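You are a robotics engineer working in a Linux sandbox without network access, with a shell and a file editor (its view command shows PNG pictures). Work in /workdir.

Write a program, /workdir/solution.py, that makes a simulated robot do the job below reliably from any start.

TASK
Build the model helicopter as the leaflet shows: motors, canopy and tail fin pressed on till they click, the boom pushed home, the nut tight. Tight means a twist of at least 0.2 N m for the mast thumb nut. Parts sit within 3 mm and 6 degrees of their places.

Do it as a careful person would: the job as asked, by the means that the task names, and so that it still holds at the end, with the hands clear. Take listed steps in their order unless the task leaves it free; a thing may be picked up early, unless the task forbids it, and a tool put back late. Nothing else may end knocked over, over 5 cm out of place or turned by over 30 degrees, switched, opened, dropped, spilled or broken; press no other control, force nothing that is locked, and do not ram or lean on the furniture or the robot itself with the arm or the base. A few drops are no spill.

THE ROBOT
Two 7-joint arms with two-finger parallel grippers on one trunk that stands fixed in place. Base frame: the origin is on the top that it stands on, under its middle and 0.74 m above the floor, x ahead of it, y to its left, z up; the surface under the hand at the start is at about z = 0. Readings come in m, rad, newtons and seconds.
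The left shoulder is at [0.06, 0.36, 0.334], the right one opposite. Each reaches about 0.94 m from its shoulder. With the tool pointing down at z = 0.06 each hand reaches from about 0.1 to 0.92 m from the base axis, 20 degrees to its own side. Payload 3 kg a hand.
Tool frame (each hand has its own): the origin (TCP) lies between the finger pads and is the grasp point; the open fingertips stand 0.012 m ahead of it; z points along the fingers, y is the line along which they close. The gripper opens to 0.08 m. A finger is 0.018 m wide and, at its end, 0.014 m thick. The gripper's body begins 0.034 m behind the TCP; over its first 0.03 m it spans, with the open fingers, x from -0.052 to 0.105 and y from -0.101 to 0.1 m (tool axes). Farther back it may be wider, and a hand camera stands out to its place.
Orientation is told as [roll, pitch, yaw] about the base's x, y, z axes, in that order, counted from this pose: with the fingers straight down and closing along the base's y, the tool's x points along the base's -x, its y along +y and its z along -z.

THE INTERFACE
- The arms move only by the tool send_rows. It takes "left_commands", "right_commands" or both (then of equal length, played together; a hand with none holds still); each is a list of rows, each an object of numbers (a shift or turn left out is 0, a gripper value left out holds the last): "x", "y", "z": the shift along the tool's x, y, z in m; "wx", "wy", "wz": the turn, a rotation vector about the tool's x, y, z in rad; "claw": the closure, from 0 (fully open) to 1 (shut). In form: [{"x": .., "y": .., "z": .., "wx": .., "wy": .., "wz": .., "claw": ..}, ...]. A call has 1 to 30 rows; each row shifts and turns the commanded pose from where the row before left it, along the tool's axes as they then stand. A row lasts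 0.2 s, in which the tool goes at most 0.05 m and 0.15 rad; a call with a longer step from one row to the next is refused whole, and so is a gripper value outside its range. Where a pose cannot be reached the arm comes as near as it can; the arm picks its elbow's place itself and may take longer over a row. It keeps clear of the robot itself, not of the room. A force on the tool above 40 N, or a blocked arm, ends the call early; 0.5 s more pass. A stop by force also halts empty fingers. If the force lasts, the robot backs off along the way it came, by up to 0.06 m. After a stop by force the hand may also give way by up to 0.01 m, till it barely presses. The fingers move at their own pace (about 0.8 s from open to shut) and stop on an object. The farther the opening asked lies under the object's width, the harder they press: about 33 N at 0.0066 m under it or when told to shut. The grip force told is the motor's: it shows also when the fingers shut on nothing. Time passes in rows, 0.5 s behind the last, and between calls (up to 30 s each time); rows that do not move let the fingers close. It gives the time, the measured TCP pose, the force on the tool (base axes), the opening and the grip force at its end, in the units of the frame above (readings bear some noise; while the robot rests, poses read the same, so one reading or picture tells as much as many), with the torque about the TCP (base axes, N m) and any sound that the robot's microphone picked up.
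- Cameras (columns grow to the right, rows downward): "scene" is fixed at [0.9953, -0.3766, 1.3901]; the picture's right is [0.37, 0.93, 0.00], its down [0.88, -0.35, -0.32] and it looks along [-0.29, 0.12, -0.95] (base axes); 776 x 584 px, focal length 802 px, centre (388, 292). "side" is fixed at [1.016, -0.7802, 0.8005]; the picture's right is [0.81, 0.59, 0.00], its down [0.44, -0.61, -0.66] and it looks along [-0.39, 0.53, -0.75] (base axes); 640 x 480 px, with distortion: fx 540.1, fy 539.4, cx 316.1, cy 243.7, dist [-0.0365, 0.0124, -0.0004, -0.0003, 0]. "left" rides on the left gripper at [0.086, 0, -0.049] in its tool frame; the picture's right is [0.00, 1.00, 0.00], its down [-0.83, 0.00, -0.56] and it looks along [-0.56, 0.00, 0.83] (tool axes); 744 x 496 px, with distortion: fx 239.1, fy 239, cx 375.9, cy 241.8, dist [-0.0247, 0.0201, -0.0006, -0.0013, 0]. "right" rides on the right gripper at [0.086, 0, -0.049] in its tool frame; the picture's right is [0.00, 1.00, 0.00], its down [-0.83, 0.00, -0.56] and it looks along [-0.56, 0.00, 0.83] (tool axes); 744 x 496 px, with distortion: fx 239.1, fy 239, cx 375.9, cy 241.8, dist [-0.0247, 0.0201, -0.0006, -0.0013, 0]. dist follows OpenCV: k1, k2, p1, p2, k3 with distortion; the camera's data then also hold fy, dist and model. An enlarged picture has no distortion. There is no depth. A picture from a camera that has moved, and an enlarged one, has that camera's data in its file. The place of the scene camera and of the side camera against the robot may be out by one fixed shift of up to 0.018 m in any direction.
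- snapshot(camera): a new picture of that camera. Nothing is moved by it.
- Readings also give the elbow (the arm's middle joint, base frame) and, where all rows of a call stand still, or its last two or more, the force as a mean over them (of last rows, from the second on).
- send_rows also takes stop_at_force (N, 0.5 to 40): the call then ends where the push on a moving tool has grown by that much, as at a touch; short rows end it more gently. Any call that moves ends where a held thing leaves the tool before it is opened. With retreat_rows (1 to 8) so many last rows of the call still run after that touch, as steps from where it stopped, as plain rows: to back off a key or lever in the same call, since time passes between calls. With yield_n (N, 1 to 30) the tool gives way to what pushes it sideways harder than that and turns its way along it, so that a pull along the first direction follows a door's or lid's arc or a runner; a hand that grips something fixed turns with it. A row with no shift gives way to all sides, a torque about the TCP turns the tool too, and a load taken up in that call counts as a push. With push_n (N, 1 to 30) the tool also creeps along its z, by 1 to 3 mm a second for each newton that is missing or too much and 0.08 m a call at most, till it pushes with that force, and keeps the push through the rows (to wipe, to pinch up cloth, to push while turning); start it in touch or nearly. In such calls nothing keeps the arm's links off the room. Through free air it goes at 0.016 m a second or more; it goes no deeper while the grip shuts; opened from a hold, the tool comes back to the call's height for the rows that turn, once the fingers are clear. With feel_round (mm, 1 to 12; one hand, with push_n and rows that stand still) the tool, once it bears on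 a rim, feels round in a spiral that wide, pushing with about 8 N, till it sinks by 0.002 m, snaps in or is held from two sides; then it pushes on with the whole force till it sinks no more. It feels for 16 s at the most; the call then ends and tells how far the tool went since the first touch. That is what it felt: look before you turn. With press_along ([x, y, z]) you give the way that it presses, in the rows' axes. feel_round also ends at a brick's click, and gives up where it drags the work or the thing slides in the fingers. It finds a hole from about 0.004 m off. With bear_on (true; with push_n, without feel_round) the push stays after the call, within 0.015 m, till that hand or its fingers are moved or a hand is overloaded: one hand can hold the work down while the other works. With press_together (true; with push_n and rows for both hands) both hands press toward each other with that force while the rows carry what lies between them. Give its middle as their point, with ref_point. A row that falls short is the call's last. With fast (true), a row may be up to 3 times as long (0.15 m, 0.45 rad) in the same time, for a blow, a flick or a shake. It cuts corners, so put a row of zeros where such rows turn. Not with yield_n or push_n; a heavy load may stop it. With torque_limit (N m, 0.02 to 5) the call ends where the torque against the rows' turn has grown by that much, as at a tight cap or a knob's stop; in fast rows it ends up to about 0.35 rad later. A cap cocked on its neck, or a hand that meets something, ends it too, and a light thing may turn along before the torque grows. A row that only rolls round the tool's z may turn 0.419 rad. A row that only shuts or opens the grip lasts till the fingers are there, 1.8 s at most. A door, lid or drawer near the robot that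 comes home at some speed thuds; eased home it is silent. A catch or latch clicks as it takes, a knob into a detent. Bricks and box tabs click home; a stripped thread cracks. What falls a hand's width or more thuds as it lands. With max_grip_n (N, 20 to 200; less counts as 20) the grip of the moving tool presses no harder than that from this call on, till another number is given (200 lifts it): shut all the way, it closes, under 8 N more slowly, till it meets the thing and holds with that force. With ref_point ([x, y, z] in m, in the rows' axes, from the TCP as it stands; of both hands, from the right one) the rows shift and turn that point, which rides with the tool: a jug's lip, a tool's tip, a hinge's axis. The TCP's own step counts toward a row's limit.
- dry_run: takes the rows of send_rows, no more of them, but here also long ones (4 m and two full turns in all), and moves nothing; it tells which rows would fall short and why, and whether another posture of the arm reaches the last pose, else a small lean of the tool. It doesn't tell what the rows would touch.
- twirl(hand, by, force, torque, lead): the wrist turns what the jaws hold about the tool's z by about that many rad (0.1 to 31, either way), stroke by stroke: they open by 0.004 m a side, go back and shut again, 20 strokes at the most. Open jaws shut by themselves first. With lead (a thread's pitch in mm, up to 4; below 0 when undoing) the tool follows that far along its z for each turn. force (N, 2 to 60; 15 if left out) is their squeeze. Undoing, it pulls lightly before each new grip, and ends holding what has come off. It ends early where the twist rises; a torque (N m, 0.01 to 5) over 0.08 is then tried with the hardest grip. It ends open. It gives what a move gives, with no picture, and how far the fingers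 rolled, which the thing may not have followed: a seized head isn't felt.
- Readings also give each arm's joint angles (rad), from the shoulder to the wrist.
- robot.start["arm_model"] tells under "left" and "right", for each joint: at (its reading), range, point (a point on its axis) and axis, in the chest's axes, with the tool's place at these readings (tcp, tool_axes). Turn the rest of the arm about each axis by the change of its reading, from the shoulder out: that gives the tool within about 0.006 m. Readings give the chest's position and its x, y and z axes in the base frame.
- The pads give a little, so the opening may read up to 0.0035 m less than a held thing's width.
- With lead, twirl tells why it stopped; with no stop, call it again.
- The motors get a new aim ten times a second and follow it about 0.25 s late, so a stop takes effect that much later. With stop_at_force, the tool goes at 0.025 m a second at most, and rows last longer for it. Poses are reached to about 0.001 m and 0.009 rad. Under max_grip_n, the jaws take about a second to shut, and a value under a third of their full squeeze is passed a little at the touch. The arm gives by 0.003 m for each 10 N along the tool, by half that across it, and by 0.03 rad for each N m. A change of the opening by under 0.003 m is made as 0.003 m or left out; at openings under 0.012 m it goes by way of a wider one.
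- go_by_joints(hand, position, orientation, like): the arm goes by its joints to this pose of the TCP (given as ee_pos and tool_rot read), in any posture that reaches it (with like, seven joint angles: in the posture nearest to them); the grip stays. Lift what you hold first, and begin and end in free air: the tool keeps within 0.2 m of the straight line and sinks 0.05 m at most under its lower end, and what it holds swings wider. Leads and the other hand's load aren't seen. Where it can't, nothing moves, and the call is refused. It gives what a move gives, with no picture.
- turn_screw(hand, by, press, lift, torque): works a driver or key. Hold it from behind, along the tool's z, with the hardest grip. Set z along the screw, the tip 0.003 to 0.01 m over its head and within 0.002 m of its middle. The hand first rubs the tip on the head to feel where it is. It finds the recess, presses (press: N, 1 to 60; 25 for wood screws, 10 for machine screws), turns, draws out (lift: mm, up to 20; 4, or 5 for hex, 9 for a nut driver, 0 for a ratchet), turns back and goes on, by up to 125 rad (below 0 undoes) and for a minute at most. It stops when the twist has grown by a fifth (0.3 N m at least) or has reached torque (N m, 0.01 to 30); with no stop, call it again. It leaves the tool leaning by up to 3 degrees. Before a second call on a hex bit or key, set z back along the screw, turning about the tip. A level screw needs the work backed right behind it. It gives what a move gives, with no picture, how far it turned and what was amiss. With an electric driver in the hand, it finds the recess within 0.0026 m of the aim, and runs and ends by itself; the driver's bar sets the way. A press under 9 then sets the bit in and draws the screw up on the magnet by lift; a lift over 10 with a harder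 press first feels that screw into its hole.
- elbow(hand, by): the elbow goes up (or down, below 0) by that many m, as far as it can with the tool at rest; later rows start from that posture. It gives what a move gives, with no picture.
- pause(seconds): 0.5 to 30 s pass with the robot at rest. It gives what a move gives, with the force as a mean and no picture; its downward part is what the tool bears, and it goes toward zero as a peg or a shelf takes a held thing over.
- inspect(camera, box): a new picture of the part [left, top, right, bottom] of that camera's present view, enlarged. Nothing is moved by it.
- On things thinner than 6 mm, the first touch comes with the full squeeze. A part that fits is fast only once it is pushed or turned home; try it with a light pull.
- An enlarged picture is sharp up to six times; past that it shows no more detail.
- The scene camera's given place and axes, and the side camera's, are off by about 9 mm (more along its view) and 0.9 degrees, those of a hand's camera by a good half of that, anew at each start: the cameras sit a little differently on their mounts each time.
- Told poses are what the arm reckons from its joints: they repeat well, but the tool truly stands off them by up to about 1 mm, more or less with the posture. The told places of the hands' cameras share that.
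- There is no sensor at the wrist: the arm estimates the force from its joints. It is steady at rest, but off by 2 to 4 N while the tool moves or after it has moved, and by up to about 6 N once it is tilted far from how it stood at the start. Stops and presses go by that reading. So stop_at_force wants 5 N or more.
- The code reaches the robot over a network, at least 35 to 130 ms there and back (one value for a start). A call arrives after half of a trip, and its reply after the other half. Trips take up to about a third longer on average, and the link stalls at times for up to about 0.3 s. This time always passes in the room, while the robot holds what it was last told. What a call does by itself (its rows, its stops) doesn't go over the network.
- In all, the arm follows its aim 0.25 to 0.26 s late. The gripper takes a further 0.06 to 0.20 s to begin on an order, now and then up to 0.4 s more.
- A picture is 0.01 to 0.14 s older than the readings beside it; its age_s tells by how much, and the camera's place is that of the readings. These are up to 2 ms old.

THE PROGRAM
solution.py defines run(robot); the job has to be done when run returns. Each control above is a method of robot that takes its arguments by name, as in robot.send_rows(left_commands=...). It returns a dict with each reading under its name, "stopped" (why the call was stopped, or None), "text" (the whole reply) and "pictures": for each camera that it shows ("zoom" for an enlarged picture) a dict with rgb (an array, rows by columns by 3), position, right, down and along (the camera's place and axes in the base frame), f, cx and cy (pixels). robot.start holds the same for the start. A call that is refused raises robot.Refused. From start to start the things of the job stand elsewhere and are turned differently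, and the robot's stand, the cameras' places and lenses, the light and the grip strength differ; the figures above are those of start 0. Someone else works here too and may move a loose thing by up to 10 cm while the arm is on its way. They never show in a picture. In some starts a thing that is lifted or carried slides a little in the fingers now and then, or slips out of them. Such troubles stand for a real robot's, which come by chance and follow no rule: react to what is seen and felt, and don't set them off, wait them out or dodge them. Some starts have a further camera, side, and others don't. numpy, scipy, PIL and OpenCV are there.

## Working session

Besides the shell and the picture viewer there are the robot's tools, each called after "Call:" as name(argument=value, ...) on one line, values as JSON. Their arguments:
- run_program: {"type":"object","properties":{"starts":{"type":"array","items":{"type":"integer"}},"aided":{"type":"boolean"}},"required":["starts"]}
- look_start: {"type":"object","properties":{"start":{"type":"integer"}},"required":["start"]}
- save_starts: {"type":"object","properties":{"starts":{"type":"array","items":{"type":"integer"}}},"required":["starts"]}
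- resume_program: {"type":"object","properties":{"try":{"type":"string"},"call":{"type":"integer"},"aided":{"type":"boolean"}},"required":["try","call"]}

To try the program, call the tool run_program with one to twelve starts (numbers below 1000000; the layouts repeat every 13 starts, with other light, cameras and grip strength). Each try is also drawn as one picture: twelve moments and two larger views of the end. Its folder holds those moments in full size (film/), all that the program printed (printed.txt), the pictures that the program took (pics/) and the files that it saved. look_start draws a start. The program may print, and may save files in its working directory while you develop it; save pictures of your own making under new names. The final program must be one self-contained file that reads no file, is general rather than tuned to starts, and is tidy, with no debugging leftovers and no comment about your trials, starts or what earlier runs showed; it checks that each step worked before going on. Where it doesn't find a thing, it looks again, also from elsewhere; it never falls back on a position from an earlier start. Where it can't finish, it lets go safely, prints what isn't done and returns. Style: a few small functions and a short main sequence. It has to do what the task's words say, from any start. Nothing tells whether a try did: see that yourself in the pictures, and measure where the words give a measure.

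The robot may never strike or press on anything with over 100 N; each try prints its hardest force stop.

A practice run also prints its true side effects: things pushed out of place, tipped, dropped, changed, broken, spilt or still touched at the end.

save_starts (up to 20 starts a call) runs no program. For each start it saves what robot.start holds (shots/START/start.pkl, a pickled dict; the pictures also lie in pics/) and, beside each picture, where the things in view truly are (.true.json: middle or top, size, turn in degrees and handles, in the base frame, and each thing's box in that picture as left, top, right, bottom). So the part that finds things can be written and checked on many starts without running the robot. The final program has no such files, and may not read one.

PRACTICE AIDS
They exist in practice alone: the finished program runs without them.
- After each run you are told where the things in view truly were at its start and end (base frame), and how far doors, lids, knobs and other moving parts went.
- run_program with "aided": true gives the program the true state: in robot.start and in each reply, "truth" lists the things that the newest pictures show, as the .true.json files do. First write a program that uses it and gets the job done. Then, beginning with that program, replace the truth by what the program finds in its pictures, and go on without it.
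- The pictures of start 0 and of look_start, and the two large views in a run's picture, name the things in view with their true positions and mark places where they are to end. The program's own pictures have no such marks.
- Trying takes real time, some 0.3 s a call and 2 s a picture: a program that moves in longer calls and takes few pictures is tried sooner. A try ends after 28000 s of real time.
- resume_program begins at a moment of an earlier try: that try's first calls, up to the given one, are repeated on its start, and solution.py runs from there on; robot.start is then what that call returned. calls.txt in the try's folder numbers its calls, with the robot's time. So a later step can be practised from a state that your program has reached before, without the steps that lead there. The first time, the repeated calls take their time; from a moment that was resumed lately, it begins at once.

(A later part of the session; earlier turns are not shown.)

```bash
cd /workdir; cat dev/c5.py; echo ------; cat dev/c6.py; echo ------; cat dev/c7.py; echo -----; cat dev/c8.py; echo -----; cat dev/show.py; cat dev/mont.py
```

```text
from geo import *
np.set_printoptions(suppress=True, precision=2, linewidth=150)
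D = pickle.load(open('/workdir/runs/004_start3/D.pkl','rb'))
def mount(h):
    Ms=np.array([inv(toolT(p)) @ camT(p) for p in D.values() if p['hand']==h])
    M=np.eye(4); M[:3,:3]=Rot.from_matrix(Ms[:,:3,:3]).mean().as_matrix(); M[:3,3]=np.median(Ms[:,:3,3],0); return M
a=math.asin(0.5625); M0=np.eye(4); M0[:3,:3]=np.c_[[0,1,0],[-math.cos(a),0,-math.sin(a)],[-math.sin(a),0,math.cos(a)]]; M0[:3,3]=[.086,0,-.049]
CR=M0@mm([1.16,1.26,-0.29,-0.01,-0.27,0.09])
if __name__=='__main__':
    print(mount('right')*1000)
    c80=dict(A=(302,139),B=(380,139),C=(358,35),D=(437,36),E=(330,35),F=(263,141),G=(248,141),H=(310,142),I=(355,214),J=(417,210),K=(38,297),L=(130,301),M=(165,301),N=(117,307))
    c10=dict(A=(191,139),B=(272,139),C=(207,35),D=(277,37),E=(175,35),F=(150,141),G=(138,143),H=(200,142),I=(214,213),J=(274,212),K=(40,300),L=(88,302),M=(126,302),N=(78,305))
    for k in c80:
        print(k, tri([(D['f_right_80_-1'], frame([0,.04,0])@CR, np.array(c80[k])/.85),(D['f_right_10_0'], frame([0,.005,0])@CR, np.array(c10[k])/.85)])*1000)
    im=D['f_right_80_-1']['rgb']; cv2.imwrite('/workdir/m.png', cv2.resize(im[:, :600],None,fx=2,fy=2,interpolation=cv2.INTER_CUBIC)[...,::-1])
------
from c5 import *
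def rect(x,y0,y1,z): return [(-x,y0,z),(x,y0,z),(x,y1,z),(-x,y1,z)]
def finger(p, w):
    g = type('o',(),p)
    tip=[(-g.px,g.z0),(g.px,g.z0),(g.px,g.zc),(g.xc,g.zt),(-g.xc,g.zt),(-g.px,g.zc)]
    L=[prism(tip,0,g.py,1), prism(tip,g.py,g.wy,1), np.array([rect(g.px,g.a0,g.a1,g.z0),rect(g.bx,g.b0,g.b1,g.z1)]), np.array([rect(g.bx,g.b0,g.b1,g.z1),rect(g.bx,g.b0,g.b2,-33)]),
       prism([(g.c0,-33),(g.c0,g.z2-1),(g.c0+1,g.z2),(g.b0-1,g.z2),(g.b0,g.z2-1),(g.b0,-33)],-g.bx,g.bx,0)]
    return [(l+[0,w/2,0])*[1,s,1] for l in L for s in (1,-1)]
p=dict(px=8.75,z0=-6.2,zc=9.,xc=7.3,zt=11.,py=9.4,wy=14.2,a0=8.2,a1=15.8,bx=10.5,b0=18.,b1=25.7,b2=26.,z1=-23.,c0=11.7,z2=-23.,right=np.array([1.16,1.26,-0.29,-0.01,-0.27,0.09]),left=np.array([0,5.,0,0,0,0]))
def mk(hands):
    def scene(p):
        return [(k, M0@mm(p[k['hand']]), n.split('_')[2], finger(p,k['opening']*1000), np.eye(4)) for n,k in D.items() if n[:2]=='f_' and k['hand'] in hands]
    return scene
if __name__=='__main__':
    dims=[k for k in p if k not in ('left','right')]
    bundle(p,dims,mk(['right']),(10,6,4,3,2,2))
    bundle(p,[d for d in dims if d!='z0']+['right'],mk(['right']),(4,3,2,2,2))
    bundle(p,['left'],mk(['left']),(60,40,30,20,10,6,4,3,2,2))
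    S=mk(['left','right'])(p); overlay([S[i] for i in (0,4,5,8)],sc=1.2)
    pickle.dump(p,open('p_f.pkl','wb'))
------
from c5 import *
import sys
CAL=dict(right=mm([0.99,1.38,0.02,-0.01,-0.23,-0.05]), left=mm([-3.27,4.57,-6.13,-0.15,-0.13,-0.31]))
def C(n): return camT(D[n])@CAL[D[n]['hand']]
def motor(g): return [lathe([(g.r,0),(g.r,g.m)]), lathe([(g.r,g.m),(g.r,g.h-g.c),(g.r-g.c,g.h)]), lathe([(g.pr,g.p0),(g.pr,g.p1)])]
def hub(g): return [lathe([(g.r,0),(g.r,g.h-g.c),(g.r-g.c,g.h)]), disc(g.b,g.h)]
def wheel(g): return hub(g)+[lathe([(g.R,0),(g.R,g.H)])]
def bar(g): return hub(g)+[rod([(g.rr,-g.w0),(g.rr,g.w0)],0,g.z)]+[rod([(g.wr,s*g.w0),(g.wr,s*(g.w1-2)),(g.wr-2,s*g.w1)],0,g.z) for s in (1,-1)]
def nut(g): return [lathe([(g.r,0),(g.r,g.h)]), lathe([(g.d*math.cos(a), g.h+g.e*math.sin(a)) for a in np.radians([0,20,40,60,80])])]
def batt(g): return [np.array([box(-g.l+c,g.l-c,-g.w+c,g.w-c,z,z)[0] for c,z in ((0,0),(0,g.h-g.c),(g.c,g.h))])]
def boom(g): return [box(0,g.l,-g.w,g.w,0,g.h), lathe([(g.pr,g.h),(g.pr,g.ph-1),(g.pr-1,g.ph)],g.px)]+[prism([(g.s0,0),(g.s1,0),(g.s3,s*g.sw),(g.s2,s*g.sw)],g.h,g.h+g.st) for s in (1,-1)]
def fin(g): return [lathe([(g.r,0),(g.r,g.h)]), prism([(g.a,g.h),(g.b,g.h),(g.d,g.H),(g.c,g.H)],-g.t,g.t,1)]
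J=dict(
 red=(motor,[700,-280,9,90],dict(r=9.,m=12.,h=26.,c=1.,pr=5.,p0=28.,p1=35.),['red_a','red_b','blue_a','f_right_80_1']),
 blue=(motor,[700,-225,9,90],dict(r=9.,m=12.,h=26.,c=1.,pr=5.,p0=41.,p1=48.),['blue_a','blue_b','f_right_80_1']),
 swash=(wheel,[700,-160,9,90],dict(r=9.,h=14.,c=.5,b=3.4,R=15.,H=6.),['swash_a','swash_b','sleeve_a']),
 sleeve=(hub,[700,-100,9,90],dict(r=6.5,h=26.,c=.5,b=3.4),['sleeve_a','sleeve_b']),
 nut=(nut,[700,-45,9,90],dict(r=10.7,h=13.,d=9.7,e=7.),['nut_a','nut_b']),
 white=(wheel,[505,202,9,90],dict(r=9.,h=14.,c=.5,b=3.4,R=30.,H=4.),['white_a','white_b','white_c']),
 yellow=(hub,[590,-498,9,0],dict(r=9.,h=16.,c=.5,b=3.4),['yellow_a_0','yellow_b_0','bar_a_0']),
 bar=(bar,[570,-442,9,0],dict(r=8.,h=14.,c=.5,b=3.4,rr=1.3,z=4.,wr=4.,w0=65.,w1=84.),['bar_a','bar_b','bar_a_0','bar_b_0']),
 battery=(batt,[480,-365,9,94],dict(l=22.,w=12.,h=20.,c=1.),['battery_a','battery_b']),
 boom=(boom,[705,30,21,90],dict(l=190.,w=4.5,h=10.,pr=2.5,ph=18.,px=181.,s0=128.,s1=146.,s2=145.,s3=155.,sw=32.,st=1.5),['boom_a','boom_b','boom_c','boom_a_0','boom_a_1','boom_b_0','boom_b_1','boom_c_0','boom_c_1']),
 fin=(fin,[625,105,9,90],dict(r=7.,h=10.,a=-7.,b=9.,c=8.,d=19.,H=42.,t=2.),['fin_a','fin_b','fin_c','f_left_40_1']),
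)
if __name__=='__main__':
  out=[]
  for name in sys.argv[1:]:
    f,pose,p,views=J[name]; dims=list(p); p['pose']=np.array(pose,float)
    for v in views: p[v]=np.zeros(3)
    def scene(p):
        L=f(type('o',(),p)); return [(D[v],C(v),'k',L,mm([*(p['pose'][:3]+p[v]),0,0,p['pose'][3]])) for v in views]
    print(name)
    bundle(p,['pose'],scene,(20,14,10),False)
    bundle(p,['pose']+dims,scene,(10,8,6),False)
    bundle(p,views+dims,scene,(6,4,3,3,2)); print(p['pose'])
    S=scene(p); out+=S[:1] if name not in('boom','fin') else S[:4]
  overlay(out,cols=4,sc=.66)
-----
from c7 import *
# rotor outlines by contour
for n,sel,z in (('yellow_b',lambda im:(im[...,0]>im[...,2]*1.35)&(im[...,1]>im[...,0]*0.85),0.012),('black_b',lambda im:(im[...,2]>im[...,1]*1.0)&(im[...,1]<125),0.012)):
    im=cv2.GaussianBlur(D[n]['rgb'].astype(np.float32),(0,0),1); m=sel(im).astype(np.uint8)
    cs=cv2.findContours(m,cv2.RETR_EXTERNAL,cv2.CHAIN_APPROX_NONE)[0]
    c0=px(D[n],C(n),np.array([.59,-.498 if n[0]=='y' else -.558,.012]))
    c=[c for c in cs if cv2.pointPolygonTest(c,tuple(c0+[60,0]),False)>0][0]
    P=np.array([onplane(D[n],C(n),u+.5,z)[:2] for u in cv2.approxPolyDP(c,1.2,True)[:,0]])*1000-[589.5,-498 if n[0]=='y' else -558]
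    print(n,P.round(1).tolist())
US=[0,12,24,38,52,64,74,81,84]
def canopy(p):
    a=np.radians(np.linspace(-20,200,23)); e=p['e']; out=[]
    for u,w,h in zip(US,p['w'],p['h']):
        zc=p['zc']*h
        z=zc+(h-zc)*np.sign(np.sin(a))*np.abs(np.sin(a))**(2/e); z[0]=z[-1]=0
        out.append(np.c_[np.full(len(a),-u), w*np.sign(np.cos(a))*np.abs(np.cos(a))**(2/e), z.clip(0)])
    return [np.array(out), box(0,.02,-p['cw'],p['cw'],0,p['ch'])]
D0=pickle.load(open('/workdir/runs/003_start3/D.pkl','rb')); D['c2']=D0['c2']; D['c0']=D0['c0']
p=dict(w=np.array([23.5,24,24,23,21,18,13,7,2.5]),h=np.array([42,43,43,40,35,29,22,15,10.]),e=3.,zc=.3,cw=16.,ch=25.,pose=np.array([689.5,-326,9,90.]))
views=['canopy_a','canopy_b','canopy_c','red_a','f_right_10_0','c2','c0']
for v in views: p[v]=np.zeros(3)
def scene(p):
    L=canopy(p); return [(D[v],C(v),'k',L,mm([*(p['pose'][:2]+p[v][:2]),9.3,0,0,p['pose'][3]])) for v in views]
dims=['w','h','e','zc','cw','ch']
bundle(p,['pose']+dims,scene,(16,12,10,8,6),False); bundle(p,views+dims,scene,(6,4,3,3)); print(p['pose'])
overlay(scene(p)[:6],cols=3,sc=.85)
-----
import sys,pickle
from PIL import Image, ImageDraw
D=pickle.load(open(sys.argv[1],'rb')); cols=int(sys.argv[2]); sc=float(sys.argv[3]); names=sys.argv[4:]
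ims=[Image.fromarray(D[n]['rgb']) for n in names]
w=int(max(i.width for i in ims)*sc); h=int(max(i.height for i in ims)*sc)
W=Image.new('RGB',(w*cols,h*((len(ims)+cols-1)//cols)))
for k,i in enumerate(ims):
    W.paste(i.resize((int(i.width*sc),int(i.height*sc)),Image.LANCZOS),((k%cols)*w,(k//cols)*h))
    ImageDraw.Draw(W).text(((k%cols)*w+3,(k//cols)*h+3),names[k],fill='yellow')
W.save('/workdir/m.png')
import sys
from PIL import Image
def mont(out, files, cols=2, scale=1.0):
    ims=[Image.open(f).convert('RGB') for f in files]
    w=int(max(i.width for i in ims)*scale); h=int(max(i.height for i in ims)*scale)
    rows=(len(ims)+cols-1)//cols
    W=Image.new('RGB',(w*cols,h*rows))
    for k,i in enumerate(ims): W.paste(i.resize((int(i.width*scale),int(i.height*scale)),Image.LANCZOS),((k%cols)*w,(k//cols)*h))
    W.save(out)
if __name__=='__main__':
    mont(sys.argv[1], sys.argv[4:], int(sys.argv[2]), float(sys.argv[3]))
```

View /workdir/start0/pics/000_scene.png

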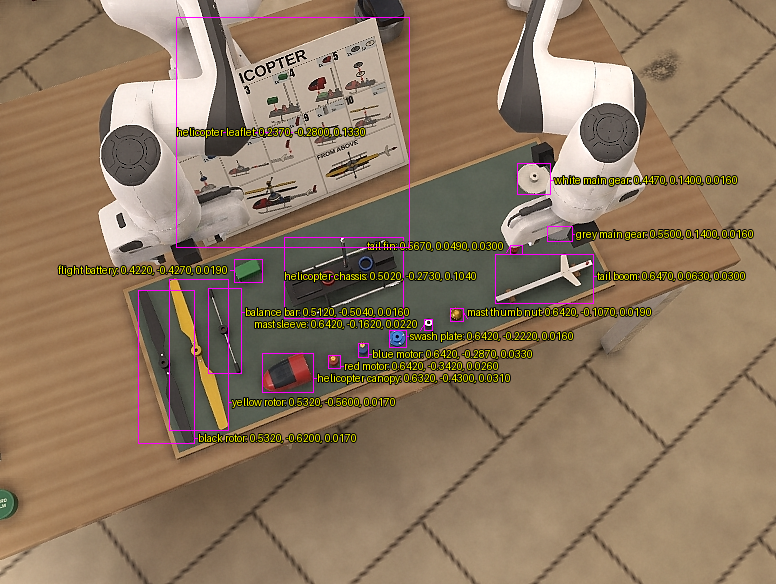

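```bash
cd /workdir; ls shots/3 shots/3/pics; python3 -c "
import pickle
s=pickle.load(open('shots/3/start.pkl','rb'))
for k,v in s.items():
    if k=='pictures':
        for n,p in v.items(): print(n,{a:(b if a!='rgb' else b.shape) for a,b in p.items()})
    elif k=='text': print(v[:1500])
    else: print(k,v)
"; cat shots/3/pics/*scene*.true.json | head -c 3500; cat dev/e5.py
```

```text
shots/3:
pics
start.pkl

shots/3/pics:
000_left.json
000_left.png
000_left.true.json
000_right.json
000_right.png
000_right.true.json
000_scene.json
000_scene.png
000_scene.true.json
000_side.json
000_side.png
000_side.true.json
stopped None
clock: 0.0
left_ee_pos: [0.6192, 0.0973, 0.2871]
left_tool_rot: [0.0, 0.0, 0.0]
left_ft_force: [0.0, 0.0, 0.0]
left_ft_torque: [0.0, 0.0, 0.0]
left_opening: 0.08
left_gripper_force: 0.0
left_joint angles: [0.363, 0.25, 0.082, 1.859, -0.024, 1.033, 0.456]
left_elbow: [0.205, 0.298, 0.6199]
right_ee_pos: [0.516, -0.4375, 0.354]
right_tool_rot: [0.0, 0.002, 0.002]
right_ft_force: [0.0, 0.0, 0.0]
right_ft_torque: [0.0, 0.0, 0.0]
right_opening: 0.08
right_gripper_force: 0.1
right_joint angles: [-0.175, -0.271, 0.007, 2.309, 0.002, 1.105, -0.171]
right_elbow: [0.0551, -0.3589, 0.6609]
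chest position: [-0.0, -0.0001, 0.3341]
chest axes: [[1.0, 0.0004, 0.0], [-0.0004, 1.0, 0.0], [0.0, 0.0, 1.0]]
clock 0.0
left_ee_pos [0.6192, 0.0973, 0.2871]
left_tool_rot [0.0, 0.0, 0.0]
left_ft_force [0.0, 0.0, 0.0]
left_ft_torque [0.0, 0.0, 0.0]
left_opening 0.08
left_gripper_force 0.0
left_joint angles [0.363, 0.25, 0.082, 1.859, -0.024, 1.033, 0.456]
left_elbow [0.205, 0.298, 0.6199]
right_ee_pos [0.516, -0.4375, 0.354]
right_tool_rot [0.0, 0.002, 0.002]
right_ft_force [0.0, 0.0, 0.0]
right_ft_torque [0.0, 0.0, 0.0]
right_opening 0.08
right_gripper_force 0.1
right_joint angles [-0.175, -0.271, 0.007, 2.309, 0.002, 1.105, -0.171]
right_elbow [0.0551, -0.3589, 0.6609]
chest position [-0.0, -0.0001, 0.3341]
chest axes [[1.0, 0.0004, 0.0], [-0.0004, 1.0, 0.0], [0.0, 0.0, 1.0]]
scene {'position': array([ 0.9796, -0.2359,  1.0418]), 'right': array([0.1306, 0.9914, 0.    ]), 'down': array([ 0.9259, -0.122 , -0.3575]), 'along': array([-0.3544,  0.0467, -0.9339]), 'f': 672.0, 'cx': 388.0, 'cy': 292.0, 'age_s': 0.03, 'rgb': (584, 776, 3)}
right {'position': array([ 0.4303, -0.4376,  0.4031]), 'right': array([-2.2e-03,  1.0e+00, -6.0e-04]), 'down': array([0.8282, 0.0021, 0.5604]), 'along': array([ 5.604e-01,  8.000e-04, -8.282e-01]), 'f': 239.1, 'cx': 375.9, 'cy': 241.8, 'fy': 239.0, 'dist': array([-0.0247,  0.0201, -0.0006, -0.0013,  0.    ]), 'model': 'radial', 'age_s': 0.032, 'rgb': (496, 744, 3)}
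left {'position': array([0.5335, 0.0977, 0.3356]), 'right': array([-1.4e-03,  1.0e+00, -1.0e-04]), 'down': array([0.8268, 0.0013, 0.5625]), 'along': array([ 5.625e-01,  8.000e-04, -8.268e-01]), 'f': 239.1, 'cx': 375.9, 'cy': 241.8, 'fy': 239.0, 'dist': array([-0.0247,  0.0201, -0.0006, -0.0013,  0.    ]), 'model': 'radial', 'age_s': 0.025, 'rgb': (496, 744, 3)}
side {'position': array([ 1.08  , -0.8355,  0.6489]), 'right': array([0.8351, 0.5501, 0.    ]), 'down': array([ 0.3348, -0.5082, -0.7935]), 'along': array([-0.4366,  0.6627, -0.6085]), 'f': 515.3, 'cx': 316.1, 'cy': 243.7, 'fy': 514.6, 'dist': array([-0.0365,  0.0124, -0.0004, -0.0003,  0.    ]), 'model': 'radial', 'age_s': 0.02, 'rgb': (480, 640, 3)}
arm_model {'left': {'at': [0.3632, 0.24958, 0.08238, 1.8593, -0.02391, 1.03341, 0.45536], 'range': [[-2.86234, 2.86234], [-1.72788, 1.72788], [-2.86234, 2.86234], [0.10472, 3.03687], [-2.86234, 2.86234], [-0.57596, 3.12414], [-3.64774, 2.07694]], 'point': [[0.06, 0.36, 0.0], [0.06, 0.36, 0.0], [0.133, 0.3323, 0.3062], [0.205, 0.2976, 0.2859], [0.5401, 0.1358, 0.1603], [0.5401, 0.1358, 0.1603], [0.6192, 0.0971, 0.0533]], 'axis': [[0.0, 0.0, -1.0], [0.3553, 0.9348, 0.0], [-0.2309, 0.0878, -0.969], [0.4285, 0.9033, -0.0203], [-0.7717, 0.3776, 0.5118], [0.4396, 0.8982, 0.0002], [-0.0002, -0.0001, 1.0]], 'slides': [False, False, False, False, False, False, False], 'tcp': [0.6192, 0.0972, -0.0467], 'tool_axes': [[-1.0, -0.0002, -0.0002], [-0.0002, 1.0, 0.0001], [0.0002, 0.0001, -1.0]]}, 'right': {'at': [-0.17506, -0.27088, 0.00628, 2.30925, 0.00122, 1.10567, -0.17069], 'range': [[-2.86234, 2.86234], [-1.72788, 1.72788], [-2.86234, 2.86234], [0.10472, 3.03687], [-2.86234, 2.86234], [-0.57596, 3.12414], [-3.64774, 2.07694]], 'point': [[0.06, -0.36, 0.0], [0.06, -0.36, 0.0],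 [-0.0232, -0.3453, 0.3045], [0.0551, -0.3586, 0.3266], [0.4296, -0.4227, 0.2271], [0.4296, -0.4227, 0.2271], [0.5161, -0.4376, 0.1199]], 'axis': [[0.0, 0.0, 1.0], [0.1742, 0.9847, 0.0], [-0.2634, 0.0466, 0.9636], [0.1684, 0.9857, -0.0017], [0.8798, -0.151, -0.4508], [0.1689, 0.9856, -0.0006], [-0.0025, -0.0002, -1.0]], 'slides': [False, False, False, False, False, False, False], 'tcp': [0.5158, -0.4377, 0.0199], 'tool_axes': [[-1.0, -0.0011, 0.0025], [-0.0011, 1.0, -0.0002], [-0.0025, -0.0002, -1.0]]}}
{"time_s": 0.0, "things": [{"name": "helicopter chassis", "centre": [0.56, -0.211, 0.104], "size": [0.202, 0.09, 0.189], "yaw": 90.0, "tilt": 0, "foot_top_z": [0.009, 0.198], "box": [308, 218, 438, 303]}, {"name": "flight battery", "centre": [0.48, -0.365, 0.019], "size": [0.044, 0.024, 0.02], "yaw": 94.0, "tilt": 0, "foot_top_z": [0.009, 0.029], "box": [260, 226, 289, 248]}, {"name": "white main gear", "centre": [0.505, 0.202, 0.016], "size": [0.062, 0.062, 0.014], "yaw": 90.0, "tilt": 0, "foot_top_z": [0.009, 0.023], "box": [591, 200, 629, 231]}, {"name": "grey main gear", "centre": [0.608, 0.202, 0.016], "size": [0.062, 0.062, 0.014], "yaw": 90.0, "tilt": 0, "foot_top_z": [0.009, 0.023], "box": [606, 251, 646, 287]}, {"name": "swash plate", "centre": [0.7, -0.16, 0.016], "size": [0.03, 0.03, 0.014], "yaw": 90.0, "tilt": 0, "foot_top_z": [0.009, 0.023], "box": [406, 340, 425, 359]}, {"name": "mast sleeve", "centre": [0.7, -0.1, 0.022], "size": [0.013, 0.013, 0.026], "yaw": 90.0, "tilt": 0, "foot_top_z": [0.009, 0.035], "box": [449, 337, 459, 349]}, {"name": "black rotor", "centre": [0.59, -0.558, 0.017], "size": [0.295, 0.03, 0.016], "yaw": -180.0, "tilt": 0, "foot_top_z": [0.009, 0.025], "box": [150, 232, 168, 406]}, {"name": "yellow rotor", "centre": [0.59, -0.498, 0.017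], "size": [0.295, 0.03, 0.016], "yaw": -180.0, "tilt": 0, "foot_top_z": [0.009, 0.025], "box": [187, 227, 207, 401]}, {"name": "balance bar", "centre": [0.57, -0.442, 0.016], "size": [0.016, 0.168, 0.014], "yaw": 90.0, "tilt": 0, "foot_top_z": [0.009, 0.023], "box": [225, 246, 237, 344]}, {"name": "tail boom", "centre": [0.705, 0.125, 0.03], "size": [0.19, 0.064, 0.018], "yaw": 90.0, "tilt": 0, "foot_top_z": [0.021, 0.039], "box": [536, 303, 658, 342]}, {"name": "red motor", "centre": [0.7, -0.28, 0.026], "size": [0.018, 0.018, 0.035], "yaw": 90.0, "tilt": 0, "foot_top_z": [0.009, 0.044], "box": [332, 350, 345, 365]}, {"name": "blue motor", "centre": [0.7, -0.225, 0.033], "size": [0.018, 0.018, 0.048], "yaw": 90.0, "tilt": 0, "foot_top_z": [0.009, 0.057], "box": [368, 344, 380, 361]}, {"name": "helicopter canopy", "centre": [0.69, -0.368, 0.031], "size": [0.084, 0.048, 0.043], "yaw": 90.0, "tilt": 0, "foot_top_z": [0.009, 0.052], "box": [255, 339, 311, 376]}, {"name": "mast thumb nut", "centre": [0.7, -0.045, 0.019], "size": [0.022, 0.022, 0.02], "yaw": 90.0, "tilt": 0, "foot_top_z": [0.009, 0.029], "box": [481, 332, 496, 348]}, {"name": "tail fin", "centre": [0.625, 0.111, 0.03], "size": [0.026, 0.014, 0.042], "yaw": 90.0, "tilt": 0, "foot_top_z": [0.009, 0.051], "box": [566, 274, 589, 290]}, {"name": "helicopter project board", "centre": [0.59, -0.17, 0.011], "size": [0.84, 0.33, 0.021], "yaw": 90.0, "tilt": 0, "foot_top_z": [0.0, 0.021], "box": [139, 179, 679, 421]}]}def lean(az, th):
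    return tool(math.radians(az) - np.pi) @ Rot.from_rotvec([0, math.radians(th), 0]).as_matrix()
def run(robot):
    b = Bot(robot)
    np.set_printoptions(suppress=True, precision=1)
    b.move('left', [0.5, 0.35, 0.30], tool(0.0))
    b.move('right', [0.56, -0.35, 0.2], lean(135, 40))
    R = b.pose('right')[1]
    def cam():
        c = robot.inspect(camera='right', box=[300, 200, 424, 283])['pictures']['zoom']
        Rc = np.c_[c['right'], c['down'], c['along']]
        return c['position'] + Rc @ [0, 0.0435, 0.0889]
    b.call('pause', seconds=1)
    c0 = cam(); p0 = b.pose('right')[0]; cmd = np.zeros(3)
    def step(tag, ds, **kw):
        nonlocal cmd
        rows = [dict(zip('xyz', map(float, R.T @ np.array(d) / 1000))) for d in ds]
        cmd = cmd + np.sum(ds, 0)
        o = b.call('send_rows', right_commands=rows, **kw)
        c = (cam() - c0) * 1000
        print(tag, 'cmd', cmd, 'cam-cmd', c - cmd, 'read-cam', (b.pose('right')[0] - p0) * 1000 - c, o['right_ft_force'], o['clock'])
    for d in [.3] * 6 + [-.3] * 6: step('small', [(d, 0, 0)])
    rng = np.random.default_rng(0)
    for i in range(6): step('updown', [(0, 0, 8), (*rng.uniform(-.6, .6, 2), 0), (0, 0, -4), (0, 0, -4)])
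    for i in range(6): step('outin', [(5, 5, 5), (0, 0, 0), np.array([-5, -5, -5]) + rng.uniform(-.6, .6, 3), (0, 0, 0), (0, 0, 0)])
    for i in range(4): step('2mm', [rng.uniform(-2, 2, 3)])
    for i in range(4): step('far', [rng.uniform(-25, 25, 3)] * 2)
    for i in range(3):
        step('slowdown', [(0, 0, -5)] * 4, stop_at_force=8)
        step('up', [(0, 0, 20)])
    for i in range(2): step('still', [(0, 0, 0)] * 5)
```

```bash
cd /workdir; python3 dev/mont.py m.png 4 0.6 $(for i in 1 2 3 4 5 6 7 8 9 10 11 12; do echo shots/$i/pics/000_scene.png; done); python3 -c "import scipy; print(scipy.__version__)"
```

```text
1.16.1
```

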